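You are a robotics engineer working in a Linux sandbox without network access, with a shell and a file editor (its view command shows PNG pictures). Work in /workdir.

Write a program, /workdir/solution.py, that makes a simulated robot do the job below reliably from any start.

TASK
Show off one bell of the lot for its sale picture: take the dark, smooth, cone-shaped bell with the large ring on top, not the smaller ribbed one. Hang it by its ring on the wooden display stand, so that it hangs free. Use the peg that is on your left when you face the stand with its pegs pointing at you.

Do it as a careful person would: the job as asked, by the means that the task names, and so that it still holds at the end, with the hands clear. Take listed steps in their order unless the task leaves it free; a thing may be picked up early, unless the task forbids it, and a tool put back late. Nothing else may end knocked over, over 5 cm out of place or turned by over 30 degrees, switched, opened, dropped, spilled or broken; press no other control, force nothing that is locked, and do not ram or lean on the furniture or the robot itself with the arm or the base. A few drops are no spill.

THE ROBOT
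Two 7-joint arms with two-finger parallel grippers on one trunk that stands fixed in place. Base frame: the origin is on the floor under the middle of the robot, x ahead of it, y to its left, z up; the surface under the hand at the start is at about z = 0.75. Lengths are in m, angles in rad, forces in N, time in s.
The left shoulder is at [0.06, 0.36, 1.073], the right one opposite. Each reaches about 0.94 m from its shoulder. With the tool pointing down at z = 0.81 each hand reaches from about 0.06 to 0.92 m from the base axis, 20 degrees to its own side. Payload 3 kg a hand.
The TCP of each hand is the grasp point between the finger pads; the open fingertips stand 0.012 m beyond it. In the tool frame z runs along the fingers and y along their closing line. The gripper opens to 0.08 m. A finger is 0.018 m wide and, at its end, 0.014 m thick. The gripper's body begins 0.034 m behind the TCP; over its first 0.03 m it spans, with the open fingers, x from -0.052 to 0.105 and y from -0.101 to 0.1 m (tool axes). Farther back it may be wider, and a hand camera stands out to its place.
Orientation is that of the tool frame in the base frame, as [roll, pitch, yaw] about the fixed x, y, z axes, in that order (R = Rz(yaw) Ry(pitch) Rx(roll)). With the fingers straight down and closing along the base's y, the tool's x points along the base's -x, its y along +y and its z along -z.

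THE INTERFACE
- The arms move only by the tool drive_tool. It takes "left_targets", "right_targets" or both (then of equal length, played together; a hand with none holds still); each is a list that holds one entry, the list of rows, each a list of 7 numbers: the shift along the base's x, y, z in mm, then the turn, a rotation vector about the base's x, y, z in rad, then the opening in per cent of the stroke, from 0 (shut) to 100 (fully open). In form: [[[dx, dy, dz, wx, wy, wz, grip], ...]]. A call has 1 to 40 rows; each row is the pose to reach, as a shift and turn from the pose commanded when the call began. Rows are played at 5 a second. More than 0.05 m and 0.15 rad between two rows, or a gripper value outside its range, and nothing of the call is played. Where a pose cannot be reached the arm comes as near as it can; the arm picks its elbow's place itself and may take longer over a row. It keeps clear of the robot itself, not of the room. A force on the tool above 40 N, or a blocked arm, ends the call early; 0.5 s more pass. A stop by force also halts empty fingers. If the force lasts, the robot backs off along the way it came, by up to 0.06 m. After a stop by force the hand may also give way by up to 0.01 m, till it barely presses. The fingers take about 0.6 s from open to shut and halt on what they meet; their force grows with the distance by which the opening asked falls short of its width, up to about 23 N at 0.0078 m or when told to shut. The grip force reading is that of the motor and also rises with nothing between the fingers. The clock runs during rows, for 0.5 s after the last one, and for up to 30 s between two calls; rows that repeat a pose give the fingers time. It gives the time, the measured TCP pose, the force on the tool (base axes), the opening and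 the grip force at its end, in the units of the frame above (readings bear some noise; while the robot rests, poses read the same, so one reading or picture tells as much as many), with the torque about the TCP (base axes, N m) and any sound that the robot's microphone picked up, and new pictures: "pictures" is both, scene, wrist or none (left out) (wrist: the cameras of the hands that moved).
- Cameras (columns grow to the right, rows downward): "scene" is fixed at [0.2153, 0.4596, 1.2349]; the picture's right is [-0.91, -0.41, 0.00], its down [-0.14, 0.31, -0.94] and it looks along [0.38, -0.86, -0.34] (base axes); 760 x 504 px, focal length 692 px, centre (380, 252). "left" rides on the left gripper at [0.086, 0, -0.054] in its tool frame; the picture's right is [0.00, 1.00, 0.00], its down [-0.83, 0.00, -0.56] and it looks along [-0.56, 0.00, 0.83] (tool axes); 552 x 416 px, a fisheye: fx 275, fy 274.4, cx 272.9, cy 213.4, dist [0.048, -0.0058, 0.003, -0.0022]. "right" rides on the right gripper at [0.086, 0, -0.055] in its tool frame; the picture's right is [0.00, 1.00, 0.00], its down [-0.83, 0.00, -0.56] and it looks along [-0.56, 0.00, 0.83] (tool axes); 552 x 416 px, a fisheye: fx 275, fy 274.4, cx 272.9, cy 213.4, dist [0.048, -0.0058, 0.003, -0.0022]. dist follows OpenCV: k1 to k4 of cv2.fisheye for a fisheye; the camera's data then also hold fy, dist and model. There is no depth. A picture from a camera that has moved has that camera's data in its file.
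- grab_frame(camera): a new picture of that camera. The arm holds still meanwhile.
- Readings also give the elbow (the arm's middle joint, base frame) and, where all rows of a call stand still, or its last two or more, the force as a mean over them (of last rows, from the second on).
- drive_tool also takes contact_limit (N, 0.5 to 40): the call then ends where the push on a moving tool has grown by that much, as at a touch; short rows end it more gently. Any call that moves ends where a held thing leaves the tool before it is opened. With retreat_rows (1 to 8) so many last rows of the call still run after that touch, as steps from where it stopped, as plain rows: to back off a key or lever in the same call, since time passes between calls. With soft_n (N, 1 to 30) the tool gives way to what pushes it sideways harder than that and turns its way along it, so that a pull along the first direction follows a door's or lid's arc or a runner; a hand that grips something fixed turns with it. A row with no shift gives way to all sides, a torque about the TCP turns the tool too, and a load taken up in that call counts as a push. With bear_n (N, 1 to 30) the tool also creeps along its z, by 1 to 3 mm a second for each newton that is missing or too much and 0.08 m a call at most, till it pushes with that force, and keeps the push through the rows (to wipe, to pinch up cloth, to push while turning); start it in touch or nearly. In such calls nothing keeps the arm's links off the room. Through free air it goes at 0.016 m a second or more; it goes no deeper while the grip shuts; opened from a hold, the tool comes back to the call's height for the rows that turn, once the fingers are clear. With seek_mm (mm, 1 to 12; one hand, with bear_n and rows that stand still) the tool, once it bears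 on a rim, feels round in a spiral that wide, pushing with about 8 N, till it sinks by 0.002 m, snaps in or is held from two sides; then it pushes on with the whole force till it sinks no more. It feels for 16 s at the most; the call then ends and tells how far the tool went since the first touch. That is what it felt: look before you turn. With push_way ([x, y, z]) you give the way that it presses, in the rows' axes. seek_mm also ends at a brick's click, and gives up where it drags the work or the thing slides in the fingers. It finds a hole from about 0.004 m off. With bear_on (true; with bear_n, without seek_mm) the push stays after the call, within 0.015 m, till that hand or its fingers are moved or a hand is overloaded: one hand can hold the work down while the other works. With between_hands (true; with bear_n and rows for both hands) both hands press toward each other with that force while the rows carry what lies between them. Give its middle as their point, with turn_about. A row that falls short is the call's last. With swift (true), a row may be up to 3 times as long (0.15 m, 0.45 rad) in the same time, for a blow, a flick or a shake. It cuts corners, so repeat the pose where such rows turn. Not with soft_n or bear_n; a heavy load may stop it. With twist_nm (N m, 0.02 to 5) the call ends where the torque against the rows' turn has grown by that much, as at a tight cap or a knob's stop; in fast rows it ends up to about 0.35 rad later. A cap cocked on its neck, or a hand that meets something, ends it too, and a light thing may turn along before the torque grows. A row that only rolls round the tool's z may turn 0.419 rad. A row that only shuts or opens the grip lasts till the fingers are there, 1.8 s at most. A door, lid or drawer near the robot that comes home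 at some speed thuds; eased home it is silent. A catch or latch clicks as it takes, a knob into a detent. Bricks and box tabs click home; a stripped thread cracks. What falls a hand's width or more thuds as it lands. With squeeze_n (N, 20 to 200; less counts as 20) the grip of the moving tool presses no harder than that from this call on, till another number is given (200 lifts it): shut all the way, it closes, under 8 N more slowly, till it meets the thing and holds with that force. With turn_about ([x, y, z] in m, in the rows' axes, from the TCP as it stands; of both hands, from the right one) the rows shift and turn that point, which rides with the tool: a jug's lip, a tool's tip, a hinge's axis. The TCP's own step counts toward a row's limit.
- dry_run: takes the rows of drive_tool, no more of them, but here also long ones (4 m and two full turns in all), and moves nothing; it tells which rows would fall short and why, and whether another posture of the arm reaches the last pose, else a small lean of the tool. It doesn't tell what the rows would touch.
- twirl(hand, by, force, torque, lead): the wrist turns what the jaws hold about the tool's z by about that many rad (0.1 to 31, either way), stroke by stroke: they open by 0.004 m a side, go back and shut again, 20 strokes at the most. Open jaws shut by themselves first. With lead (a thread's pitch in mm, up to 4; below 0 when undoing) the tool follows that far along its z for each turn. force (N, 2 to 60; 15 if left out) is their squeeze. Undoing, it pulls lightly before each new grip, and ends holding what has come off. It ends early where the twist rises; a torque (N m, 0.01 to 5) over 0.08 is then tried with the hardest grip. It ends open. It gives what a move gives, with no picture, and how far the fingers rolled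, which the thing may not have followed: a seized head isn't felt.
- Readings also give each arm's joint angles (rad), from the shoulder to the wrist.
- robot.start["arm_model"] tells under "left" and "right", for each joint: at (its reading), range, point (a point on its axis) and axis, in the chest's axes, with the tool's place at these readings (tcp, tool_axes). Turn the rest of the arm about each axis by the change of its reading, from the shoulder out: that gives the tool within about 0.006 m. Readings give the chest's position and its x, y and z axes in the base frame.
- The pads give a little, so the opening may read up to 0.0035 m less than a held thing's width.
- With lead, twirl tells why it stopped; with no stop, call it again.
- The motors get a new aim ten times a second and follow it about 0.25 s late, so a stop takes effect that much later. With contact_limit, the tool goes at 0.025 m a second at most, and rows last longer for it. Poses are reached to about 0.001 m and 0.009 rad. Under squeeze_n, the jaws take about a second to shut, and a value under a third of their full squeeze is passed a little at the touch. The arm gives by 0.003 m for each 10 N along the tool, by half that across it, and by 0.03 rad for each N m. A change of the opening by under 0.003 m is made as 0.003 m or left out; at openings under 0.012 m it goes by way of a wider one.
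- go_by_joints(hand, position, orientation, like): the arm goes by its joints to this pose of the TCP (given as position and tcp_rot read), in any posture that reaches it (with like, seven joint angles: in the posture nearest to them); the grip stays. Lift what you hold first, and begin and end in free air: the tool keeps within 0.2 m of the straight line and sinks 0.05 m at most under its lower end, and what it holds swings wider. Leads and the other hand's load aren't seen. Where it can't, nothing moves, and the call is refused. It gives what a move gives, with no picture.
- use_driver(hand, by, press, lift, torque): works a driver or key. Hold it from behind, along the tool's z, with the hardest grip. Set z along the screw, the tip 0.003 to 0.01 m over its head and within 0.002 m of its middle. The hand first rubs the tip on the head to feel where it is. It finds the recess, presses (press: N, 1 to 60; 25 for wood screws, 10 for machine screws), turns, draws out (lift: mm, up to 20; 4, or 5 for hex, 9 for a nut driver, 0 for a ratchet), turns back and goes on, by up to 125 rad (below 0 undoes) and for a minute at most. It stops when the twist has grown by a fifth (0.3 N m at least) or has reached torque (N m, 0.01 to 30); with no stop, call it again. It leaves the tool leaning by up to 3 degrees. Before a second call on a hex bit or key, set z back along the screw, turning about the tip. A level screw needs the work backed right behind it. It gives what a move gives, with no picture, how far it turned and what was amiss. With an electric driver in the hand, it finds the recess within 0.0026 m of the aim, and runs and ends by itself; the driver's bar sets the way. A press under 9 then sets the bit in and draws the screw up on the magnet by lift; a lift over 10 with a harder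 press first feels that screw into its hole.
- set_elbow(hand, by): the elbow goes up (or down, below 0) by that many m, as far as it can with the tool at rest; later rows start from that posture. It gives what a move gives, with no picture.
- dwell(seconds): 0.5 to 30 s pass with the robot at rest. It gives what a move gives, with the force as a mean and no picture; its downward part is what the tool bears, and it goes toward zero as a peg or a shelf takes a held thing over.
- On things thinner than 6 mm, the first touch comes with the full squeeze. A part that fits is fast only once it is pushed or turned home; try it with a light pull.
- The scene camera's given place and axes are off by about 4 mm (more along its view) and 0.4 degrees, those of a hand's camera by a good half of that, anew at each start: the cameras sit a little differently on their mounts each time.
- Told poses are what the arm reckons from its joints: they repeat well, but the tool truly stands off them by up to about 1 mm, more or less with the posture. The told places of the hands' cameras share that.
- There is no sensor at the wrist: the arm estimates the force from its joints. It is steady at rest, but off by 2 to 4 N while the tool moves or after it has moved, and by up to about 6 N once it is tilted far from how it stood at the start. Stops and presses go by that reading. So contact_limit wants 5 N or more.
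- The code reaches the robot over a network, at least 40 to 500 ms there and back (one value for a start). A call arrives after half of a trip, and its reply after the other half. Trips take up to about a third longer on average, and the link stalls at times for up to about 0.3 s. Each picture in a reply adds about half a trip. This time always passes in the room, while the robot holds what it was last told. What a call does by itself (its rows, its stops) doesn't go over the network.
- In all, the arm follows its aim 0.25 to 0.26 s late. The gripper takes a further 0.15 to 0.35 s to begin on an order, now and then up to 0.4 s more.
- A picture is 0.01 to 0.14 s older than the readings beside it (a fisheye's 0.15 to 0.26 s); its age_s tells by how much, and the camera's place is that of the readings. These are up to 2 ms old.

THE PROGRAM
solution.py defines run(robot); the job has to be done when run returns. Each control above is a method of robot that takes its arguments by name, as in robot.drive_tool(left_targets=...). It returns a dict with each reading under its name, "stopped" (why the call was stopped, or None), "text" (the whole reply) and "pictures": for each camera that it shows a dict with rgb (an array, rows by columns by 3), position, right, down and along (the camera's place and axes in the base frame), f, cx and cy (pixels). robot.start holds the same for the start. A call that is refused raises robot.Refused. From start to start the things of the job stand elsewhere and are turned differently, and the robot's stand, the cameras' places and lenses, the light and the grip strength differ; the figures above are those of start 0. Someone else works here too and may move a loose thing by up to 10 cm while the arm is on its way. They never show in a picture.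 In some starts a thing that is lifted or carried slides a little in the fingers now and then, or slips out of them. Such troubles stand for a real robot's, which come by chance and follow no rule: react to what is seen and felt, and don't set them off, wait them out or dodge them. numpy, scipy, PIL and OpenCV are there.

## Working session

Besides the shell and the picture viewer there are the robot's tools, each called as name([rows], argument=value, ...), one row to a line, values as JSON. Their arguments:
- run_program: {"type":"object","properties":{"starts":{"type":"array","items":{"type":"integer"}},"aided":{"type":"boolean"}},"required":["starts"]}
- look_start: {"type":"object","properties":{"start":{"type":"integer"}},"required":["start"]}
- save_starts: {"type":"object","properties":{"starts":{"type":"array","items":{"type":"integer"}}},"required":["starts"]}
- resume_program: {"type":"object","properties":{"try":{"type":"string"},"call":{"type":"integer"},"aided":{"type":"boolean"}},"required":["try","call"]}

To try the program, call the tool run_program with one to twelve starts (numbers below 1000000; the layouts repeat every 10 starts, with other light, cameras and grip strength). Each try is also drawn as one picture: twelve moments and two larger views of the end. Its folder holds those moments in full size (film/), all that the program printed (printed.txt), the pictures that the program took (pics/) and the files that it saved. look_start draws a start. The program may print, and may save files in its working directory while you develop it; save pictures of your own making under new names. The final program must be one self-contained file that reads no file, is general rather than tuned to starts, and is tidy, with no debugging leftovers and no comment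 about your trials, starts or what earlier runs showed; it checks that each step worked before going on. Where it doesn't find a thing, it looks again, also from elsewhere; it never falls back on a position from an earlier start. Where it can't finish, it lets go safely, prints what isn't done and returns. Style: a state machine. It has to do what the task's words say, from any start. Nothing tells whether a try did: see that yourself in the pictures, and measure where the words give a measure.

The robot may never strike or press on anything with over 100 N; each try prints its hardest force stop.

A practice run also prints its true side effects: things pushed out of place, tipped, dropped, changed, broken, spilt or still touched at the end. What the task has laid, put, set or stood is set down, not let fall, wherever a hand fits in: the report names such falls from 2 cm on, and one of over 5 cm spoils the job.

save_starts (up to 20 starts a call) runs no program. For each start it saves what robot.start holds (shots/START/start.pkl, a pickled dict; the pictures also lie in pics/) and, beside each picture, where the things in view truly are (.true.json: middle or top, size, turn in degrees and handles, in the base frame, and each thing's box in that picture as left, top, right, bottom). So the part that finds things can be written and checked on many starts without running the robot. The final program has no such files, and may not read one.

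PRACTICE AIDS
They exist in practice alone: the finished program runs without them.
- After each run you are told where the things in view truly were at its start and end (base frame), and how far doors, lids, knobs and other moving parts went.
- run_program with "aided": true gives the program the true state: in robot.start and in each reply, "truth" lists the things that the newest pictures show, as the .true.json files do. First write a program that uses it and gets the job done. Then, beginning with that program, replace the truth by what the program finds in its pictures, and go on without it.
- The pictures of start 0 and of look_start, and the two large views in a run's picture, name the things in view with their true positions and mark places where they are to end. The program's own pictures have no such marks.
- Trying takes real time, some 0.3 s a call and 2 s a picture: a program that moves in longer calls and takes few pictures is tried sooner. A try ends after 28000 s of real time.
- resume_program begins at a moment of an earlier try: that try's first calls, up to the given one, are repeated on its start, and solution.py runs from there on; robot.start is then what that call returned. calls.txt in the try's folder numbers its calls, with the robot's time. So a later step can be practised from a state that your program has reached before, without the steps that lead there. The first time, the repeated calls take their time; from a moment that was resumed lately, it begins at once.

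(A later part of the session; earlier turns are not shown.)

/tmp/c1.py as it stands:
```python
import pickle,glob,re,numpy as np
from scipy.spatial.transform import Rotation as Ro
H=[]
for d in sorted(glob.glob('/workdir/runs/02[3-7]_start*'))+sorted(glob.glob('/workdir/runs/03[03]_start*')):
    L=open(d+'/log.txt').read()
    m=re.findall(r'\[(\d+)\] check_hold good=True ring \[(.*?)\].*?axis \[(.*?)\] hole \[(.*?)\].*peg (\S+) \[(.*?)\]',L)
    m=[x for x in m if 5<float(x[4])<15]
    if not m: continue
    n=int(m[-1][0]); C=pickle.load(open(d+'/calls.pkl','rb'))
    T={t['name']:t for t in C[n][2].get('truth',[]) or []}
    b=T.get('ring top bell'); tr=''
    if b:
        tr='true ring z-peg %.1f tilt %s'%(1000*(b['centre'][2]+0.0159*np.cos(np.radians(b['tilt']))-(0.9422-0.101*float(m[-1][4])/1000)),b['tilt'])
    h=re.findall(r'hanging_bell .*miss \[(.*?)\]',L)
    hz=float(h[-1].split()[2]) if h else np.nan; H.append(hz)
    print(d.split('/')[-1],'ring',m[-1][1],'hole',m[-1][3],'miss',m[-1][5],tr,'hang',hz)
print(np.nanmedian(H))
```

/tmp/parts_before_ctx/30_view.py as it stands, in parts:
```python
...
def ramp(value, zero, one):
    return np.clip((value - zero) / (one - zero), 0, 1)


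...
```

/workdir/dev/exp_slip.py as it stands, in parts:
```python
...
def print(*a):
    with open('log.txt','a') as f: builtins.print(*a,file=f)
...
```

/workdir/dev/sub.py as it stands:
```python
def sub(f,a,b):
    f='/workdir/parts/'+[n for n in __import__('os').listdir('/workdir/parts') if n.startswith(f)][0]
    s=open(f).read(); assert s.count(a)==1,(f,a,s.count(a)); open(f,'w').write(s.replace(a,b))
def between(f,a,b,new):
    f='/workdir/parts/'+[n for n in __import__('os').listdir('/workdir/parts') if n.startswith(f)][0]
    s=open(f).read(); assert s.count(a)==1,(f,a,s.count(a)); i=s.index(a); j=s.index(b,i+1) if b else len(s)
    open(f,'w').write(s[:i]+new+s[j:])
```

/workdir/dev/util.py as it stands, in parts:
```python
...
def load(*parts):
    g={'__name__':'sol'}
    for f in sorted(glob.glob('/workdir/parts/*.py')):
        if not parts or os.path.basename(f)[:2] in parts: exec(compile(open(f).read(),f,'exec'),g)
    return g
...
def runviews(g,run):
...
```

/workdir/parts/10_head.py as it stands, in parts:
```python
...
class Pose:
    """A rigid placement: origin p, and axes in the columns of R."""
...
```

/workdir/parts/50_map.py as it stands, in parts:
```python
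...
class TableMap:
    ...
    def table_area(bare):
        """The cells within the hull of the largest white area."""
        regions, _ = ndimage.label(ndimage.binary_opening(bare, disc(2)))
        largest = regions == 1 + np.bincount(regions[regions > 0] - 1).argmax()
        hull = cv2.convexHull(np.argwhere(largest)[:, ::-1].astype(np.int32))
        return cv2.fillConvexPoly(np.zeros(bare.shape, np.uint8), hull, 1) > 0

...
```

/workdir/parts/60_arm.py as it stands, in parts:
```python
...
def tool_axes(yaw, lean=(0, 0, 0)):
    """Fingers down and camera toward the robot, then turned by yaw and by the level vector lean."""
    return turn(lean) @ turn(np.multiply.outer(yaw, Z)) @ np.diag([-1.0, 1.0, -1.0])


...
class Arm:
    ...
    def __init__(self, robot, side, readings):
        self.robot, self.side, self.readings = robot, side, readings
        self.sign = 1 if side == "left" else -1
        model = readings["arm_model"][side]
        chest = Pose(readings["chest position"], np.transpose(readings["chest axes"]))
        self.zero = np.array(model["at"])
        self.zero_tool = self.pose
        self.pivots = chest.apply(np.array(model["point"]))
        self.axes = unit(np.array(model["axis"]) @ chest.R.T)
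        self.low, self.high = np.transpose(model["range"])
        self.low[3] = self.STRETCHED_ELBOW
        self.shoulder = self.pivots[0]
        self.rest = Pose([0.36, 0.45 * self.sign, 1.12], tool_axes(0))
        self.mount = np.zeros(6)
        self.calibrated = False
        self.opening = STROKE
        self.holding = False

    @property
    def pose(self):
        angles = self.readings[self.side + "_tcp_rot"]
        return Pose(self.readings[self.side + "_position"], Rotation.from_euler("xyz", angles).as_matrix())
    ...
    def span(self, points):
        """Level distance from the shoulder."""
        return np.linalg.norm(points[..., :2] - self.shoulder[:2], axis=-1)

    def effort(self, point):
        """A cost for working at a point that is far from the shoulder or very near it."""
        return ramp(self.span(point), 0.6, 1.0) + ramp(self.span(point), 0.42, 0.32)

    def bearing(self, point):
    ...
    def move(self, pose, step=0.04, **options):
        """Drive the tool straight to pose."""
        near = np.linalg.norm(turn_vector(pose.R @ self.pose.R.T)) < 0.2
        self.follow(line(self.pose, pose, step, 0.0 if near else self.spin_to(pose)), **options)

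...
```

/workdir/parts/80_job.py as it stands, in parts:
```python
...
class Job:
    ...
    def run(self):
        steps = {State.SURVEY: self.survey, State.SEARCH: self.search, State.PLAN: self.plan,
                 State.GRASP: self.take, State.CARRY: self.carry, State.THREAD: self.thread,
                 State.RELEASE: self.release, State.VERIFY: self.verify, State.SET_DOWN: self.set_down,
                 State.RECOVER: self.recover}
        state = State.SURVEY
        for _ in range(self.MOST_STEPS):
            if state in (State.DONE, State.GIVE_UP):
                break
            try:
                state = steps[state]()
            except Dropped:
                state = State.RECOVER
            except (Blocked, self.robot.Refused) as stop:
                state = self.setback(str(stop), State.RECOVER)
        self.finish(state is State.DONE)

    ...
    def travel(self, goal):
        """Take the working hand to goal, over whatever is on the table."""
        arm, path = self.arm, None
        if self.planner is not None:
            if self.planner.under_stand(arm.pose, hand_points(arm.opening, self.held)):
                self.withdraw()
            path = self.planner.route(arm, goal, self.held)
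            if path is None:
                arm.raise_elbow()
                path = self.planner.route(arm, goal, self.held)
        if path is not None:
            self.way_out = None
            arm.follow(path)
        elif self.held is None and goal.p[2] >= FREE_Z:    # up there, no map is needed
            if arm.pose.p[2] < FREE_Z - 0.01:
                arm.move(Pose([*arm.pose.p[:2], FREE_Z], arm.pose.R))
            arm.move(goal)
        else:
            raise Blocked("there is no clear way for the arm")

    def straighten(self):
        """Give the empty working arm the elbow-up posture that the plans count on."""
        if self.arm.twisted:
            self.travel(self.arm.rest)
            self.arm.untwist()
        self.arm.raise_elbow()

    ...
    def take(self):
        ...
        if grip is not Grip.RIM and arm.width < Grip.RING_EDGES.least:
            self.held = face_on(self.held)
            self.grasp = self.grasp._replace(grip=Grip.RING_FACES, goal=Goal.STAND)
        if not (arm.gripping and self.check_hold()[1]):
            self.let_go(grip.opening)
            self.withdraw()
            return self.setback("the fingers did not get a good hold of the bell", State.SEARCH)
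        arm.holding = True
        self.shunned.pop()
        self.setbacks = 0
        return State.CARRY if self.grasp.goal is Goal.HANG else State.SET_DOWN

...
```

```bash
cd /workdir && cat parts/30_view.py parts/40_find.py
```

```text
# ---------------------------------------------------------------- pictures

class View:
    """A picture with its camera.

    mount is the camera's correction (shift and turn in its own axes); all
    views of one camera share it. tool and width tell where the fingers are.
    """

    def __init__(self, picture, mount, tool=None, width=0.0):
        u, _, vt = np.linalg.svd(np.array([picture["right"], picture["down"], picture["along"]], float).T)
        self.told = Pose(picture["position"], u @ vt)
        self.mount, self.tool, self.width = mount, tool, width
        self.focal = np.array([picture["f"], picture.get("fy", picture["f"])], float)
        self.middle = np.array([picture["cx"], picture["cy"]], float) - 0.5
        self.dist = np.array(picture["dist"], float) if picture.get("model") == "fisheye" else None
        rgb = picture["rgb"].astype(np.float32)
        self.size = np.array(rgb.shape[1::-1])
        self.usable = self.usable_pixels()
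        self.rgb = rgb / self.table_white(rgb)
        self.grey = self.rgb @ np.float32([0.5, 0.35, 0.15])
        red, green, blue = np.moveaxis(cv2.GaussianBlur(self.rgb, (0, 0), 0.9), -1, 0)
        light = (red + green + blue) / 3
        redness = (red - green) / (light + 0.05)
        self.wood = ramp(redness, 0.05, 0.13) * ramp(light, 0.70, 0.55) * ramp(green - blue, 0.14, 0.08)
        self.dark = ramp(self.grey, 0.55, 0.25) * (1 - 0.8 * ramp(red - green, 0.03, 0.07))
        self.brass = np.minimum(red, green * 1.15) - blue
        self.bare = self.bare_depth()

    @property
    def camera(self):
        return self.told @ Pose(self.mount[:3], turn(self.mount[3:]))

    def project(self, points):
        q = self.camera.local(points)
        side = np.hypot(q[..., 0], q[..., 1]) + 1e-12
        angle = np.minimum(np.arctan2(side, q[..., 2]), 1.45)
        if self.dist is None:
            radius = np.tan(angle)
        else:
            radius = angle * np.polyval(np.r_[self.dist[::-1], 1], angle * angle)
        return q[..., :2] * (radius / side)[..., None] * self.focal + self.middle

    def sample(self, image, pixels, outside=0.0):
        """Interpolated values of image at the pixels."""
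        return ndimage.map_coordinates(image, [pixels[..., 1], pixels[..., 0]], order=1, cval=outside,
                                       output=np.float32)

    def lookup(self, image, pixels):
        """Values of image at the nearest pixels; the picture's rim stands for all beyond it."""
        index = np.clip(pixels + 0.5, 0, self.size - 1).astype(np.int32)
        return image[index[..., 1], index[..., 0]]

    def usable_pixels(self):
        """Pixels that show the room, not the lens's dark corners or the hand itself."""
        columns, rows = self.size
        mask = np.zeros((rows, columns), np.uint8)
        mask[2:-2, 2:-2] = 1
        if self.tool is None:
            return mask > 0
        u, v = np.meshgrid(np.arange(columns), np.arange(rows))
        mask[np.hypot((u - self.middle[0]) / self.focal[0], (v - self.middle[1]) / self.focal[1]) > 1.08] = 0
        room = mask.copy()
        for box in finger_boxes(self.width):
            corners = np.array(list(itertools.product(*box.T)))
            cv2.fillConvexPoly(mask, cv2.convexHull(self.project(self.tool.apply(corners)).astype(np.int32)), 0)
        brim = np.array([[-0.017, y, -0.034] for y in np.linspace(-0.11, 0.11, 23)])
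        brim = self.project(self.tool.apply(brim))
        below = [[brim[-1, 0], 2 * rows], [brim[0, 0], 2 * rows]]
        cv2.fillPoly(mask, [np.vstack([brim, below]).astype(np.int32)], 0)
        return (cv2.erode(mask, np.ones((7, 7), np.uint8)) & room) > 0

    def bare_depth(self):
        """How many pixels each pixel lies within the bare white table; highlights don't count."""
        rgb = cv2.blur(self.rgb, (3, 3))
        grey = cv2.GaussianBlur(self.grey, (0, 0), 0.6)
        white = (grey > 0.62) & (np.ptp(rgb, axis=-1) < 0.075 * rgb.mean(-1))
        white &= grey > 0.88 * cv2.morphologyEx(grey, cv2.MORPH_CLOSE, disc(3))
        return cv2.distanceTransform(cv2.morphologyEx(np.uint8(white), cv2.MORPH_OPEN, disc(2)), cv2.DIST_L2, 3)

    def table_white(self, rgb):
        """The colour of the white table in this picture."""
        pixels = rgb[::3, ::3][self.usable[::3, ::3]]
        light = pixels.min(1)
        low, high = np.percentile(light, [60, 90])
        return np.maximum(np.median(pixels[(light >= low) & (light <= high)], axis=0), 20)


def disc(radius):
    return np.uint8(np.hypot(*np.mgrid[-radius:radius + 1, -radius:radius + 1]) <= radius + 0.3)


def ramp(value, zero, one):
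    return np.clip((value - zero) / (one - zero), 0, 1)


# ----------------------------------------------------------- outline fitting

Edges = namedtuple("Edges", "points normals scale offset strength parts")
Fit = namedtuple("Fit", "pose support seen")


def find_edges(view, shape, pose, reach, hidden=None):
    """Seek the step from dark to lighter across the shape's outline, within reach pixels."""
    eye = view.camera.p
    pixel = np.linalg.norm(pose.p - eye) / view.focal[0]
    points, normals, parts = shape.outline(pose.local(eye), max(0.0008, 1.2 * pixel))
    points, normals = pose.apply(points), normals @ pose.R.T
    keep = view.lookup(view.usable, view.project(points))
    if hidden is not None:
        keep &= ~hidden(view, points)
    points, normals, parts = points[keep], normals[keep], parts[keep]
    scale = view.focal[0] / np.linalg.norm(points - eye, axis=1)
    start = view.project(points)
    across = view.project(points + normals / scale[:, None]) - start
    steps = np.arange(-reach - 1.5, reach + 1.6, 0.5)
    line = view.sample(view.grey, start[:, None] + steps[:, None] * across[:, None], 0.5)
    rise, inside, steps = line[:, 4:] - line[:, :-4], line[:, :-4], steps[2:-2]
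    contrast = rise / (inside + 0.15)
    peak = (rise[:, 1:-1] >= rise[:, 2:]) & (rise[:, 1:-1] > rise[:, :-2])
    merit = peak * np.minimum(contrast[:, 1:-1], 1.0) * np.exp(-0.5 * (steps[1:-1] / reach) ** 2)
    rows, best = np.arange(len(points)), merit.argmax(1) + 1
    before, top, after = rise[rows, best - 1], rise[rows, best], rise[rows, best + 1]
    offset = steps[best] + 0.25 * np.clip((after - before) / (2 * top - before - after + 1e-6), -1, 1)
    strength = ramp(contrast[rows, best], 0.08, 0.30) * (merit.max(1, initial=0) > 0)
    return Edges(points, normals, scale, offset, strength, parts)


def fit_pose(shape, pose, views, spread, reaches, hidden=None, calibrate=False):
    """Move a shape's pose onto its outline in the views.

    spread holds how far the pose is trusted: three shifts and three turns
    along the base's axes. With calibrate, the views' shared camera mount is
    corrected too. The result tells, for each part of the shape, the share of
    the visible outline that lies on an edge and the number of points seen.
    """
    start, mount, swell = pose, views[0].mount, 0.0
    mount_spread = np.array([0.003] * 3 + [0.005] * 3) if calibrate else np.full(6, 1e-9)
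    trust = 1 / np.r_[spread, mount_spread, 0.2] ** 2
    for reach in reaches:
        rows, offsets, weights = [], [], []
        for view in views:
            e, camera = find_edges(view, shape, pose, reach, hidden), view.camera
            rows.append(np.c_[e.normals, np.cross(e.points - pose.p, e.normals), -e.normals @ camera.R,
                              -np.cross(e.points - camera.p, e.normals) @ camera.R, 1 / e.scale]
                        * e.scale[:, None])
            offsets.append(e.offset - swell)
            weights.append(e.strength)
        rows, offsets, weights = np.vstack(rows), np.concatenate(offsets), np.concatenate(weights)
        drift = np.r_[pose.p - start.p, turn_vector(pose.R @ start.R.T), mount * calibrate, swell]
        step = np.zeros(13)
        for softness in (max(0.6, reach / 2), max(0.5, reach / 4), max(0.4, reach / 5)):
            w = weights / (1 + ((offsets - rows @ step) / softness) ** 2) / (2 * softness) ** 2
            step = np.linalg.solve(rows.T @ (rows * w[:, None]) + np.diag(trust),
                                   rows.T @ (w * offsets) - trust * drift)
        pose = Pose(pose.p + step[:3], turn(step[3:6]) @ pose.R)
        swell += step[12]
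        if calibrate:
            mount += step[6:12]
    return judge(shape, pose, views, hidden)


def judge(shape, pose, views, hidden=None):
    on_edge, seen = np.zeros(3), np.zeros(3)
    for view in views:
        e = find_edges(view, shape, pose, 2.5, hidden)
        allowed = np.maximum(1.0, 0.0007 * e.scale)
        on_edge += np.bincount(e.parts, e.strength * ramp(np.abs(e.offset) / allowed, 1.5, 0.8), 3)
        seen += np.bincount(e.parts, minlength=3)
    return Fit(pose, on_edge / np.maximum(seen, 1), seen)


# ---------------------------------------------------------- finding things

def table_grid(cell):
    """Cell middles over the mapped part of the table, indexed by x, then y."""
    xs, ys = (np.arange(low + cell / 2, high, cell) for low, high in zip(WORK_LO, WORK_HI))
    return np.stack(np.meshgrid(xs, ys, [0.0], indexing="ij"), -1)[:, :, 0]


def mean_over_views(views, images, points, unseen):
    """The mean of the images at points, over the views that show them."""
    total, count = np.full(points.shape[:-1], 0.1 * unseen), np.full(points.shape[:-1], 0.1)
    for view, image in zip(views, images):
        pixels = view.project(points)
        shown = view.lookup(view.usable, pixels)
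        total += shown * view.lookup(image, pixels)
        count += shown
    return (total / count).astype(np.float32)


def peg_support(stand, views):
    """The share of the left peg along which some view shows a thin line of brass."""
    points = stand.apply(STAND.peg_point(np.linspace(0.003, 0.040, 12)))
    best = np.zeros(len(points))
    for view in views:
        across = unit(np.cross(points - view.camera.p, points[-1] - points[0]))
        pixels = view.project(points + np.multiply.outer(np.arange(-4, 5) / 1000, across))
        brass = view.sample(view.brass, pixels)
        ridge = brass[3:6].max(0) - np.maximum(brass[0], brass[-1])
        best = np.maximum(best, ramp(ridge, 0.02, 0.06) * view.lookup(view.usable, pixels[4]))
    return best.mean()


def stand_support(fit):
    return float(fit.support @ fit.seen / max(fit.seen.sum(), 60))


def find_stand(views):
    """Match the base and the bar to the wood in the views. Gives a rough Fit, or None."""
    cell = 0.005
    grid = table_grid(cell)
    base, bar = STAND.BOXES[STAND.BASE], STAND.BOXES[STAND.BAR]
    woods = [view.wood for view in views]
    low = mean_over_views(views, woods, grid + (TABLE_Z + base[1, 2]) * Z, 0.3)
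    high = mean_over_views(views, woods, grid + (TABLE_Z + bar[:, 2].mean()) * Z, 0.3)
    steps = np.arange(-24, 25) * cell
    around = np.stack(np.meshgrid(steps, steps, [0.0], indexing="ij"), -1)[:, :, 0]
    guesses = []
    for yaw in np.radians(np.arange(0, 360, 5)):
        score = 0
        for image, box in ((low, base), (high, bar)):
            distance = distance_to_boxes(around @ turn(yaw * Z) + box[:, 2].mean() * Z, [box])
            inside, outside = distance < 0, (distance > 0.008) & (distance < 0.025)
            score += cv2.filter2D(image, -1, np.float32(inside / inside.sum() - 0.7 * outside / outside.sum()))
        index = np.unravel_index(score.argmax(), score.shape)
        guesses.append((score[index], Pose(grid[index] + TABLE_Z * Z, turn(yaw * Z))))
    guesses.sort(key=lambda guess: -guess[0])
    fits = [fit_pose(STAND, pose, views, [0.01, 0.01, 0.003, 0.003, 0.003, 0.1], (8, 5, 3))
            for score, pose in guesses[:3] if score > 0.9]
    return max(fits, key=stand_support, default=None)


def behind_stand(stand):
    """A test for which points the stand hides from a view."""
    def hidden(view, points):
        eye = stand.local(view.camera.p)
        return rays_hit_boxes(eye, stand.local(points) - eye, STAND.BOXES - [0, 0, 0.002], 1)
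    return hidden


def bell_score(fit):
    """From 0 to 1: how well both the cone and its large ring are borne out."""
    cone = fit.support[BELL.CONE] * min(1, fit.seen[BELL.CONE] / 30)
    ring = fit.support[1:] @ fit.seen[1:] / max(fit.seen[1:].sum(), 12)
    return math.sqrt(cone * ring)


def held_score(fit):
    """Like bell_score, for a bell that is known to be near and whose ring may be hidden."""
    return float(fit.support @ fit.seen / max(fit.seen.sum(), 50))


def floor_under(points, stand):
    on_base = (np.abs(stand.local(points)[..., :2]) < STAND.BOXES[STAND.BASE, 1, :2]).all(-1)
    return TABLE_Z + on_base * STAND.BOXES[STAND.BASE, 1, 2]


def dark_spots(views, table):
    """Places on the table where something dark of about the bell's size is."""
    cell = 0.003
    grid = table_grid(cell)
    grid[..., 2] = floor_under(grid, table.stand)
    dark = mean_over_views(views, [view.dark for view in views], grid + 0.01 * Z, 0.0)
    radius = np.hypot(*np.mgrid[-8:9, -8:9]) * cell
    disc, band = np.float32(radius < 0.008), np.float32((radius > 0.019) & (radius < 0.025))
    inner, outer = (cv2.filter2D(dark, -1, kernel / kernel.sum()) for kernel in (disc, band))
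    merit = (inner - outer) * (inner > 0.45) * table.at(table.top, grid)
    peaks = (merit > 0.3) & (merit == ndimage.maximum_filter(merit, 5))
    return grid[peaks][np.argsort(-merit[peaks])][:30]


def views_of(point, views, hidden, count):
    """The nearest views that show point."""
    points = point + 0.012 * np.vstack([np.eye(3), -np.eye(3)])
    showing = [view for view in views
               if (view.lookup(view.usable, view.project(points)) & ~hidden(view, points)).mean() > 0.8]
    return sorted(showing, key=lambda view: np.linalg.norm(view.camera.p - point))[:count]


def match_outline(poses, shifts, views):
    """The bell's poses, each at the shift at which it matches the views best; the best first."""
    matches = []
    for pose in poses:
        on_edge, seen = np.zeros((len(shifts), 2)), np.zeros(2)
        for view in views:
            eye, middle = view.camera.p, pose.apply(BELL.BODY_MIDDLE)
            gap = max(0.0014, 1.3 * np.linalg.norm(middle - eye) / view.focal[0])
            points, normals, parts = BELL.outline(pose.local(eye), gap)
            inset = np.where(parts == BELL.CONE, gap, BELL.WIRE_RADIUS)[:, None]
            moves = (view.project(middle + shifts) - view.project(middle))[:, None]
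            inside, outside = (view.project(pose.apply(p)) + moves
                               for p in (points - inset * normals, points + gap * normals))
            shown = view.lookup(view.usable, outside)
            inside, outside = view.lookup(view.grey, inside), view.lookup(view.grey, outside)
            edge = ramp((outside - inside) / (inside + 0.15), 0.05, 0.7)
            cone_and_ring = np.c_[parts == BELL.CONE, parts != BELL.CONE]
            on_edge += np.where(shown, edge, 0.3) @ cone_and_ring
            seen += cone_and_ring.sum(0)
        score = (on_edge / np.maximum(seen, 12) + 0.1).prod(1)
        matches.append((score.max(), pose.shifted(shifts[score.argmax()])))
    return [pose for _, pose in sorted(matches, key=lambda match: -match[0])]


def fit_best(poses, views, hidden, play, lifts=(0,)):
    """The best Fit from the poses, each of which may be off by a few mm, and in its tilt by play."""
    shifts = 0.0018 * np.array(list(itertools.product(range(-4, 5), range(-4, 5), lifts)))
    return max((fit_pose(BELL, pose, views, [0.004, 0.004, 0.002, play, play, 0.4], (3, 2.5, 2), hidden)
                for pose in match_outline(poses, shifts, views[:3])[:2]), key=bell_score)


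def bell_at(spot, views, stand):
    """The best Fit of a standing or lying bell about a spot on the table, or None if it is out of view."""
    hidden = behind_stand(stand)
    views = views_of(spot + 0.012 * Z, views, hidden, 4)
    if not views:
        return None
    return max(fit_best(BELL.placements(spot, 0, 1, 6), views, hidden, 0.03),
               fit_best(BELL.placements(spot, BELL.LYING_TILT, 24, 1), views, hidden, 0.15), key=bell_score)


def propped_bell_at(spot, views, stand):
    """The best Fit of a bell that leans on something in any way."""
    hidden = behind_stand(stand)
    fit = max((fit_best(BELL.placements(spot, tilt, 10 if tilt < 0.5 else 20, 4), views, hidden, 0.2, (0, 2, 5))
               for tilt in (0.2, 0.45, 0.8, 1.2, 1.55, 1.87, 2.2)), key=bell_score)
    for _ in range(2):
        middle = fit.pose.apply(BELL.BODY_MIDDLE)
        near = [fit.pose.turned(roll * fit.pose.R[:, 2], middle).turned(swing, middle)
                for roll in (-1, -0.5, 0, 0.5, 1) for swing in itertools.product((-0.12, 0, 0.12), repeat=3)]
        fit = max(fit, fit_best(near, views, hidden, 0.2, (-1, 0, 1)), key=bell_score)
    return fit


def is_dark(point, views):
    """Whether the views show something as dark as the bell at point."""
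    points = point + 0.003 * np.array(list(itertools.product((-1, 0, 1), repeat=3)))
    return np.median([view.sample(view.grey, view.project(points), 1.0) for view in views]) < 0.23
```

```bash
cd /workdir && ls shots | head -30; ls runs/034_start126 runs/033_start110 | head -30; cat dev/mont.py; cat dev/util.py | head -60; cat dev/story.py
```

```text
0
1
10
11
12
126
13
14
15
16
17
18
19
2
3
4
5
6
7
8
9
runs/033_start110:
calls.pkl
calls.txt
film
film.png
log.txt
pics
printed.txt
solution.py

runs/034_start126:
calls.txt
film
film.png
pics
printed.txt
solution.py
import sys,cv2,numpy as np,os
def mont(files,out,cols=3,scale=1.0,gamma=0.8,crop=None):
    ims=[]
    for f in files:
        i=cv2.imread(f) if isinstance(f,str) else f
        if crop: i=i[crop[1]:crop[3],crop[0]:crop[2]]
        i=(255*(i/255.)**gamma).astype(np.uint8)
        i=cv2.resize(i,None,fx=scale,fy=scale,interpolation=cv2.INTER_CUBIC if scale>1 else cv2.INTER_AREA)
        if isinstance(f,str): cv2.putText(i,os.path.basename(f)[:-4],(5,18),0,0.55,(0,0,255),1)
        ims.append(i)
    H=max(i.shape[0] for i in ims); W=max(i.shape[1] for i in ims)
    ims=[cv2.copyMakeBorder(i,0,H-i.shape[0],0,W-i.shape[1],0) for i in ims]
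    while len(ims)%cols: ims.append(np.zeros_like(ims[0]))
    cv2.imwrite(out,np.vstack([np.hstack(ims[k:k+cols]) for k in range(0,len(ims),cols)]))
if __name__=='__main__':
    mont(sys.argv[3:],'/tmp/a.png',int(sys.argv[1]),float(sys.argv[2]))
import sys,json,glob,re,os
sys.path.insert(0,'/workdir/dev'); 
import numpy as np, cv2
from mont import mont
def load(*parts):
    g={'__name__':'sol'}
    for f in sorted(glob.glob('/workdir/parts/*.py')):
        if not parts or os.path.basename(f)[:2] in parts: exec(compile(open(f).read(),f,'exec'),g)
    return g
def loadpic(path):
    path=re.sub(r'\.(png|json)$','',path)
    d=json.load(open(path+'.json')); d['rgb']=cv2.imread(path+'.png')[:,:,::-1].copy(); return d
def mkview(g,path,mount=None,width=0.08):
    d=loadpic(path); mount=np.zeros(6) if mount is None else mount
    if 'scene' in path: return g['View'](d,mount)
    A=np.array([d['right'],d['down'],d['along']]).T
    s=0.563;c=0.8264
    At=np.array([[0,1,0],[-c,0,-s],[-s,0,c]]).T
    R=A@At.T; u,_,vt=np.linalg.svd(R); R=u@vt
    tool=g['Pose'](np.array(d['position'])-R@[0.086,0,-0.054],R)
    return g['View'](d,mount,tool,width)
def draw(g,v,items,centre=None,r=None,size=400,gamma=0.7):
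    """items: (shape,pose)"""
    pts=[]
    for sh,po in items:
        p,n,pa=sh.outline(po.local(v.camera.p),0.0008); pts.append(v.project(po.apply(p)))
    if centre is None:
        a=np.vstack(pts); centre=(a.min(0)+a.max(0))/2; r=r or max(a.max(0)-a.min(0))/2*1.4+4
    k=size/2/r; M=np.array([[k,0,size/2-k*centre[0]],[0,k,size/2-k*centre[1]]])
    im=(np.clip(v.rgb[:,:,::-1]*.85,0,1)**gamma*255).astype(np.uint8); im[~v.usable]=im[~v.usable]*.6+np.array([90,0,0])
    im=cv2.warpAffine(im,M,(size,size),flags=cv2.INTER_CUBIC)
    for P in pts:
        for u in P@M[:,:2].T+M[:,2]: cv2.circle(im,(int(u[0]*16),int(u[1]*16)),14,(0,255,0),-1,cv2.LINE_AA,4)
    return im
import pickle
def calls(run):
    """recorded calls of a run, with rgb put back"""
    C=pickle.load(open(f'/workdir/runs/{run}/calls.pkl','rb'))
    files=[f for f in sorted(glob.glob(f'/workdir/runs/{run}/pics/*.png'),key=lambda f:int(os.path.basename(f).split('_')[0]))]
    first=[f for f in files if os.path.basename(f).startswith('000_')]; rest=[f for f in files if f not in first]
    for k,(name,kw,rep) in enumerate(C):
        if isinstance(rep,tuple): continue
        for cam,p in rep['pictures'].items():
            if k==0: f=[f for f in first if cam in f][0]
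            else: f=rest.pop(0); assert cam in f,(f,cam)
            p['file']=f
    return C
def runviews(g,run):
    C=calls(run); R=dict(C[0][2]); arms={s:g['Arm'](None,s,R) for s in('left','right')}; V=[]; T={}
    for k,(name,kw,rep) in enumerate(C):
        if isinstance(rep,tuple): continue
        for t in rep.get('truth',[]) or []: T[t['name']]=t
        if name=='grab_frame':
            a=arms.get(kw['camera'])
            if a is None: continue
            p=rep['pictures'][a.side]; p['rgb']=cv2.imread(p['file'])[:,:,::-1].copy()
            v=g['View'](p,a.mount,a.pose,a.width); v.side=a.side; v.call=k; v.file=p['file']; v.truth=dict(T); V.append(v)
        elif name!='dry_run': R.update(rep)
    return arms,V,T
def mapimg(m):
"""story.py RUN...: hand-camera track of an unaided try, from its pictures and calls"""
import sys,glob,json
for r in sys.argv[1:]:
    calls=[l.split() for l in open(f'/workdir/runs/{r}/calls.txt')]
    d=[(c[0],c[1],round(float(c[1])-float(calls[i-1][1]),1)) for i,c in enumerate(calls) if c[3]=='dwell']
    print(r,len(calls),'calls; dwells (call,t,len):',d)
```

```bash
cd /workdir && ls runs/034_start126/film | head -20; python dev/mont.py 4 0.55 $(for k in 0 1 2 3 4 5 6 7 8 9; do ls shots/$k/pics/*scene.png 2>/dev/null || ls shots/$k/*scene*.png; done)
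```

```text
00_0s.png
01_27s.png
02_63s.png
03_84s.png
04_129s.png
05_166s.png
06_215s.png
07_283s.png
08_353s.png
09_416s.png
10_532s.png
11_628s.png
```

View /tmp/a.png

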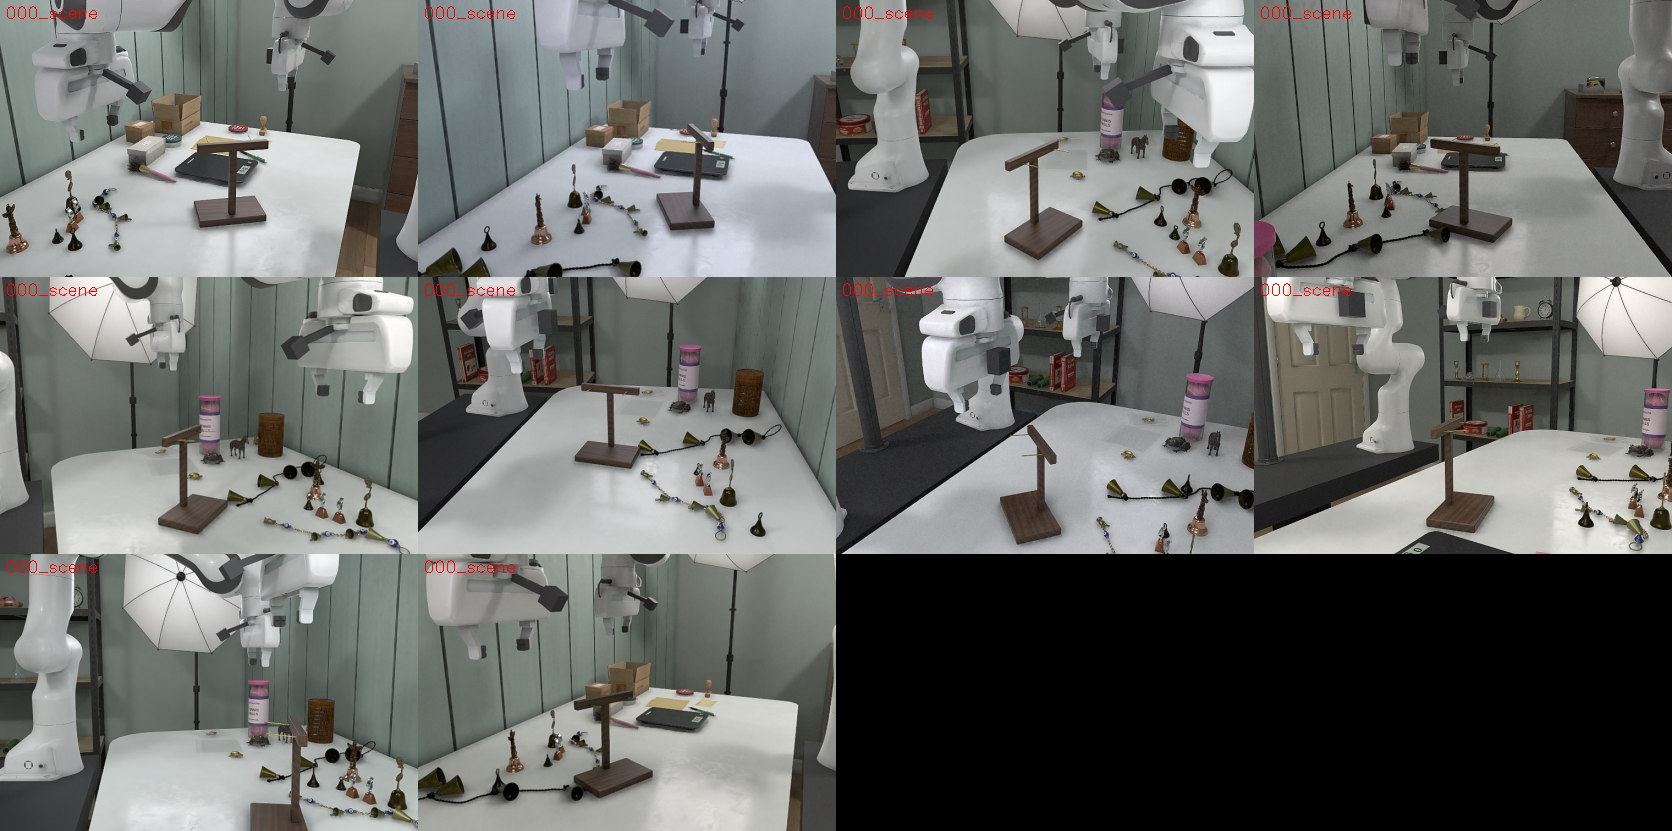

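```bash
cd /workdir && python - <<'E'
import json,glob
for k in range(10):
    T={}
    for f in glob.glob(f'shots/{k}/**/*.true.json',recursive=True):
        d=json.load(open(f))
        for t in (d if isinstance(d,list) else d.get('things',d.get('truth',[]))): T[t['name']]=t
    if k==0: print(list(T))
    print(k,[(n,t.get('centre'),t.get('size')) for n,t in T.items() if any(w in n for w in('umbrella','light','table','lamp','ring top','stand','pink','tube'))])
E
sed -n 255,285p runs/034_start126/calls.txt | cut -c1-200
```

```text
['ring top bell', 'left peg of the display stand', 'tiny chain bell', 'tiny string bell', 'mini cow bell clip jaw', 'mini cow bell clip', 'ribbed bell', 'postal scale tare button', 'mini cow bell', 'display stand', 'small chain bell', 'small chain bell clapper', 'totem pole bell', 'small string bell']
0 [('ring top bell', [0.756, -0.051, 0.774], [0.029, 0.029, 0.047]), ('left peg of the display stand', None, [0.008, 0.049]), ('display stand', [0.505, -0.306, 0.849], [0.16, 0.1, 0.198])]
1 [('ring top bell', [0.902, 0.158, 0.774], [0.029, 0.029, 0.047]), ('left peg of the display stand', None, [0.008, 0.049]), ('display stand', [0.556, -0.107, 0.849], [0.16, 0.1, 0.198])]
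2 [('ring top bell', [0.743, 0.054, 0.774], [0.029, 0.029, 0.047]), ('left peg of the display stand', None, [0.008, 0.049])]
3 [('ring top bell', [0.843, 0.142, 0.774], [0.029, 0.029, 0.047]), ('left peg of the display stand', None, [0.008, 0.049])]
4 [('ring top bell', [0.895, 0.129, 0.774], [0.029, 0.029, 0.047]), ('left peg of the display stand', None, [0.008, 0.049]), ('display stand', [0.487, 0.068, 0.849], [0.16, 0.1, 0.198])]
5 [('ring top bell', [0.867, -0.264, 0.774], [0.029, 0.029, 0.047]), ('left peg of the display stand', None, [0.008, 0.049]), ('display stand', [0.511, 0.007, 0.849], [0.16, 0.1, 0.198])]
6 [('ring top bell', [0.77, 0.202, 0.774], [0.029, 0.029, 0.047]), ('left peg of the display stand', None, [0.008, 0.049]), ('display stand', [0.467, -0.09, 0.849], [0.16, 0.1, 0.198])]
7 [('ring top bell', [0.843, 0.061, 0.774], [0.029, 0.029, 0.047]), ('left peg of the display stand', None, [0.008, 0.049]), ('display stand', [0.609, -0.026, 0.849], [0.16, 0.1, 0.198])]
8 [('ring top bell', [0.701, 0.081, 0.774], [0.029, 0.029, 0.047]), ('left peg of the display stand', None, [0.008, 0.049]), ('display stand', [0.532, -0.117, 0.849], [0.16, 0.1, 0.198])]
9 [('ring top bell', [0.784, 0.141, 0.774], [0.029, 0.029, 0.047]), ('left peg of the display stand', None, [0.008, 0.049]), ('display stand', [0.567, -0.001, 0.849], [0.16, 0.1, 0.198])]
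255 565.7 s drive_tool
256 565.8 s grab_frame
257 568.0 s drive_tool
258 568.1 s grab_frame
259 579.0 s drive_tool
260 580.6 s dwell
261 582.5 s drive_tool
262 583.6 s set_elbow
263 587.6 s drive_tool
264 587.7 s grab_frame
265 591.8 s drive_tool
266 593.2 s drive_tool
267 593.2 s grab_frame
268 598.1 s drive_tool
269 599.3 s set_elbow
270 604.2 s drive_tool
271 605.8 s dwell
272 608.0 s drive_tool
273 609.3 s set_elbow
274 610.1 s drive_tool
275 611.7 s dwell
276 613.8 s drive_tool
277 614.7 s drive_tool
278 616.2 s dwell
279 618.2 s drive_tool
280 619.0 s drive_tool
281 620.6 s dwell
282 622.7 s drive_tool
283 623.6 s drive_tool
284 628.4 s drive_tool
```

```bash
cd /workdir && cat > /tmp/t1.py <<'E'
import sys; sys.path.insert(0,'/workdir/dev')
from util import *
g=load()
for k in range(10):
    run=f'033_start11{k}'
    arms,V,T=runviews(g,run)
    grid=g['table_grid'](0.004)+0.75*g['Z']
    bare=g['mean_over_views'](V[:14],[v.bare>0 for v in V[:14]],grid,0.0)>0.55
    top=g['TableMap'].table_area(bare); P=grid[top]
    print(k,P.min(0).round(2),P.max(0).round(2),sorted(set(v.side for v in V)))
E
python /tmp/t1.py; python dev/mont.py 2 1.0 runs/034_start126/film/11_628s.png runs/034_start126/film/10_532s.png
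```

```text
0 [ 0.24 -0.9   0.75] [1.1  0.66 0.75] ['left', 'right']
1 [ 0.18 -0.9   0.75] [1.05 0.75 0.75] ['left']
2 [ 0.19 -0.9   0.75] [1.05 0.71 0.75] ['left']
3 [ 0.14 -0.9   0.75] [1.03 0.7  0.75] ['left']
4 [ 0.14 -0.9   0.75] [1.04 0.7  0.75] ['left']
5 [ 0.19 -0.9   0.75] [1.05 0.65 0.75] ['left', 'right']
6 [ 0.19 -0.9   0.75] [1.04 0.71 0.75] ['left']
7 [ 0.33 -0.73  0.75] [1.2  0.9  0.75] ['left']
8 [ 0.19 -0.89  0.75] [1.04 0.77 0.75] ['left']
9 [ 0.19 -0.9   0.75] [1.05 0.71 0.75] ['left']
```

View /tmp/a.png

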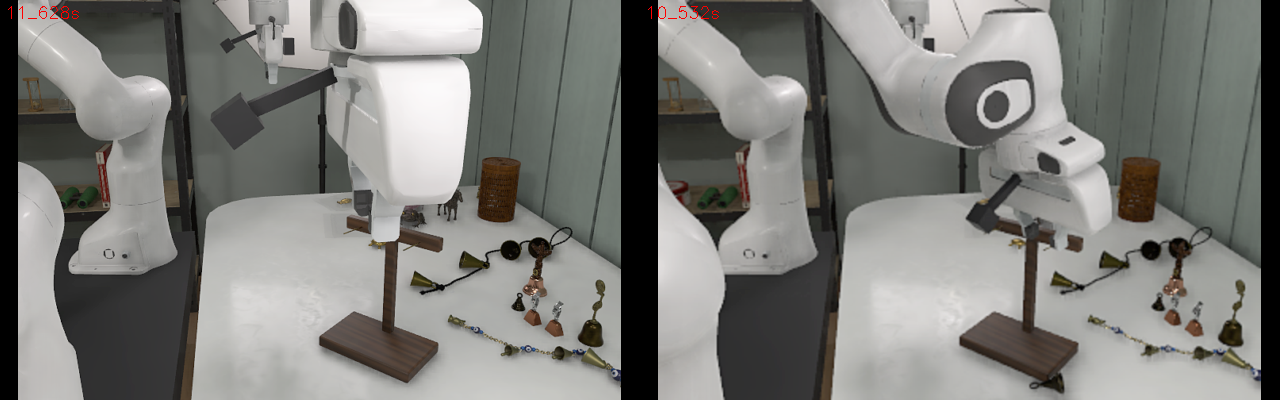

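```bash
cd /workdir && python - <<'E'
import sys; sys.path.insert(0,'/workdir/dev')
from sub import *
sub('60','''        self.rest = Pose([0.36, 0.45 * self.sign, 1.12], tool_axes(0))
''','''        self.rest = Pose([0.36, 0.45 * self.sign, 1.12], tool_axes(0))
        self.aside = Pose([0.16, 0.70 * self.sign, 1.12], tool_axes(1.0 * self.sign))
''')
sub('60','''        self.holding = False

    @property
    def pose(self):''','''        self.holding = False
        self.stops = 0    # since the bell was last lifted

    @property
    def pose(self):''')
sub('60','''        """A cost for working at a point that is far from the shoulder or very near it."""
        return ramp(self.span(point), 0.6, 1.0) + ramp(self.span(point), 0.42, 0.32)
''','''        """A cost for working at a point that is far from the shoulder or very near it, and for earlier stops."""
        return ramp(self.span(point), 0.6, 1.0) + ramp(self.span(point), 0.42, 0.32) + 0.4 * self.stops
''')
sub('80','''            except (Blocked, self.robot.Refused) as stop:
                state''','''            except (Blocked, self.robot.Refused) as stop:
                self.arm.stops += 1
                state''')
sub('80','''        if path is not None:
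            self.way_out = None
''','''        self.clear_other_arm([goal] + (path or []))
        if path is not None:
            self.way_out = None
''')
sub('80','''    def straighten(self):
''','''    def clear_other_arm(self, poses):
        """Swing the idle arm out to its side if the working hand is to come near it."""
        other = self.arms[self.arm is self.arms[0]]
        gap = min(np.linalg.norm((pose.p - other.pose.p)[:2]) for pose in poses)
        if gap < 0.3 and np.linalg.norm(other.pose.p - other.rest.p) < 0.02:
            other.move(other.aside)

    def straighten(self):
''')
sub('80','''        self.shunned.pop()
        self.setbacks = 0
''','''        self.shunned.pop()
        self.setbacks = self.arms[0].stops = self.arms[1].stops = 0
''')
E
dev/sl.sh runs/033_start110 | grep -v -e 'spot .*None' -e propped | cut -c1-190 | tail -22; cat dev/sl.sh
```

```text
== runs/033_start110
[18] calibrate left stand [ 505.2 -305.5  750. ] tilt 0 mount [ 1.7  0.4 -1.6  6.8  3.1  2.5]
[24] inspect spot [ 0.756 -0.05 ] -> [756.2 -50.8 750. ] tilt 0
[24] grasp right RING_EDGES HANG cost 0.46 pick 0.40 pitch 0 roll 0 yaw 177 in [-0.   -0.    0.07]
[33] calibrate right stand [ 503.8 -306.2  750. ] tilt 0 mount [-0.4  0.   0.6 -1.4 -1.2 -0.9]
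[37] setback the bell was not where it had been seen
[37] take ==> SEARCH t=75 right w=0.0358 
[50] inspect spot [0.816 0.019] -> [815.4  18.4 750. ] tilt 1
[50] grasp left RING_EDGES HANG cost 1.50 pick 1.38 pitch -24 roll -1 yaw 171 in [0.   0.   0.07]
[64] take ==> CARRY t=131 left w=0.0137 
[64] route held: 36 rows, bell low mm 8 8 8 8 8 8 8 8 8 15 32 59 88 122 189 206 202 168
[69] thread ==> RELEASE t=152 left w=0.0137 
[74] hanging_bell 0.94 [0.94 1.   0.81] depth 25.1 miss [-0.4 -0.5 -4.5]
[74] verify ==> DONE t=161 left w=0.0358 
[77] finish DONE
#!/bin/sh
# short log
for d in "$@"; do echo "== $d"; grep -v -e "check_hold good=True" -e "plan ==>" -e "search ==> PLAN" -e "survey ==>" -e "carry ==> THREAD" -e "release ==>" -e "peg moved" $d/log.txt | sed -e 's/ (\([0-9.]*\)s)$//' -e 's/; the commanded pose is now the measured one//' | cut -c1-190; done
```

```bash
cd /workdir && python /tmp/c1.py | cut -c1-170; grep -n -e check_hold -e 'peg moved' runs/033_start110/log.txt | tail -4 | cut -c1-200;  grep -n -e calibrate -e check_hold -e 'peg moved' runs/033_start112/log.txt | cut -c1-200
```

```text
023_start13 ring  1.  -0.8 -4.9 hole  1.   -0.01  0.08 miss  0.3 -0.  -0.5 true ring z-peg -1.3 tilt 1 hang -1.4
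024_start17 ring  1.7 -0.  -4.6 hole  0.99 -0.12  0.01 miss  0.4 -0.  -0.5 true ring z-peg -2.5 tilt 0 hang -1.6
025_start22 ring  1.7  0.  -4.7 hole  0.99 -0.11 -0.07 miss -0.4 -0.  -0.2 true ring z-peg -1.3 tilt 1 hang -2.1
025_start30 ring  1.3 -0.6 -4.9 hole  1.   -0.01 -0.   miss -0.3  0.   0.4 true ring z-peg -0.4 tilt 1 hang -2.3
025_start32 ring  0.9  0.2 -4.8 hole -0.99  0.04  0.16 miss -0.3  0.1  1.  true ring z-peg -0.3 tilt 1 hang -2.3
025_start34 ring  3.3  0.4 -1.1 hole 0.89 0.19 0.41 miss -0.2  0.1  1.  true ring z-peg -1.9 tilt 13 hang -2.3
025_start35 ring  1.6  0.4 -5.3 hole -0.98 -0.02 -0.17 miss -0.3 -0.  -0.1 true ring z-peg -1.4 tilt 1 hang -2.3
025_start37 ring  0.8  0.5 -2.2 hole 0.99 0.03 0.16 miss 0.6 0.1 1.3 true ring z-peg 1.2 tilt 11 hang -1.6
025_start38 ring  1.3  0.6 -3.9 hole  0.98 -0.09  0.17 miss -0.1  0.1  1.2 true ring z-peg -0.4 tilt 1 hang -1.9
025_start39 ring 1.3 0.3 3.1 hole -1.    0.05 -0.04 miss -1.2  0.   0.1 true ring z-peg -0.4 tilt 1 hang -2.6
025_start43 ring  1.  -0.4  1.5 hole  0.89 -0.17  0.42 miss -0.2  0.1  0.8 true ring z-peg -1.8 tilt 12 hang -3.1
026_start46 ring  2.   0.3 -4.  hole -1.    0.05 -0.03 miss 0.1 0.  0.2 true ring z-peg -1.4 tilt 0 hang -1.7
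026_start51 ring  1.1 -0.3 -3.6 hole -0.87 -0.28 -0.4  miss -0.6  0.   0.1 true ring z-peg -1.7 tilt 13 hang -1.2
026_start53 ring  1.9 -0.5 -3.1 hole -0.99  0.11 -0.01 miss -0.2  0.1  1.  true ring z-peg -0.5 tilt 0 hang -1.2
026_start54 ring 2.4 0.3 0.7 hole 0.89 0.16 0.42 miss -0.3  0.1  1.2 true ring z-peg -1.7 tilt 12 hang -1.4
026_start57 ring -0.  -0.5 -2.4 hole  0.97 -0.22 -0.08 miss -0.5 -0.  -0.3 true ring z-peg -1.3 tilt 1 hang -1.6
026_start61 ring  3.1  0.8 -5.4 hole -0.9  -0.1  -0.42 miss 0.7 0.1 0.9 true ring z-peg -1.8 tilt 12 hang -1.4
027_start44 ring  2.   0.4 -4.3 hole  1.   -0.02 -0.06 miss  0.6 -0.  -0.4 true ring z-peg -1.4 tilt 1 hang -1.4
030_start106 ring  1.  -0.2 -2.1 hole 1.   0.05 0.03 miss 0.1 0.  0.5 true ring z-peg -0.4 tilt 3 hang -2.3
033_start110 ring -1.4  0.1  2.5 hole  0.91 -0.12  0.4  miss 0.2 0.  0.4  hang -4.5
033_start111 ring  2.7  0.3 -3.9 hole 0.91 0.06 0.4  miss 0.2 0.  0.3  hang -2.0
033_start112 ring  0.9 -0.5 -1.8 hole -0.99  0.01  0.15 miss 0.  0.1 0.5  hang -1.8
033_start113 ring 0.1 0.4 0.1 hole  0.82 -0.34 -0.47 miss 0.5 0.  0.4  hang -2.1
033_start114 ring 0.9 0.9 0.5 hole 0.9  0.15 0.42 miss -0.4  0.2  2.2  hang -2.1
033_start115 ring  0.2  0.2 -2.8 hole -0.98 -0.06 -0.16 miss -0.4  0.1  0.8  hang -1.9
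033_start116 ring  0.6  0.1 -2.9 hole  1.   -0.    0.01 miss 0.1 0.  0.3  hang -1.7
033_start117 ring -1.  -0.5 -1.7 hole 0.99 0.02 0.14 miss 0.2 0.1 1.   hang -1.3
033_start118 ring  1.6 -1.  -3.6 hole  1.   -0.05  0.01 miss -0.4 -0.  -0.3  hang -1.7
033_start119 ring 1.2 0.5 2.1 hole -0.98  0.18  0.08 miss -1.   0.   0.2  hang -1.2
-1.8
17:[66] check_hold good=True ring [-2.1 -0.4  3. ] rim [-16.7   1.   37.6] axis [ 0.39 -0.04 -0.92] hole [ 0.91 -0.1   0.39] w 0.0137 peg -34.4 [ 0.3 -0.3 -2.6] (0.1s)
18:[66] stand_in peg moved [ 1.7  0.1 -0.4] (0.0s)
20:[68] check_hold good=True ring [-1.4  0.1  2.5] rim [-16.5   1.3  37. ] axis [ 0.4  -0.03 -0.92] hole [ 0.91 -0.12  0.4 ] w 0.0137 peg 10.4 [0.2 0.  0.4] (0.0s)
21:[68] stand_in peg moved [-0.5  0.1 -0.5] (0.0s)
1:[18] calibrate left stand [467.2  26.7 750. ] tilt 0 mount [-0.3 -0.6 -1.8  2.1 -0.7 -0.3] (2.2s)
8:[39] check_hold good=True ring [-0.5  0.2 -1.3] rim [ 6.7  0.2 35.6] axis [-0.19  0.   -0.98] hole [-0.98  0.06  0.19] w 0.0140 (0.1s)
11:[43] check_hold good=True ring [ 0.6 -0.4 -1.7] rim [ 6.4 -0.4 35.4] axis [-0.15 -0.   -0.99] hole [-0.99  0.05  0.15] w 0.0137 peg -36.9 [-0.4 -0.1 -0.7] (0.1s)
12:[43] stand_in peg moved [-0.4  0.8 -0.9] (0.0s)
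14:[45] check_hold good=True ring [ 0.9 -0.5 -1.8] rim [ 6.6 -0.3 35.3] axis [-0.15 -0.01 -0.99] hole [-0.99  0.01  0.15] w 0.0137 peg 10.0 [0.  0.1 0.5] (0.1s)
```

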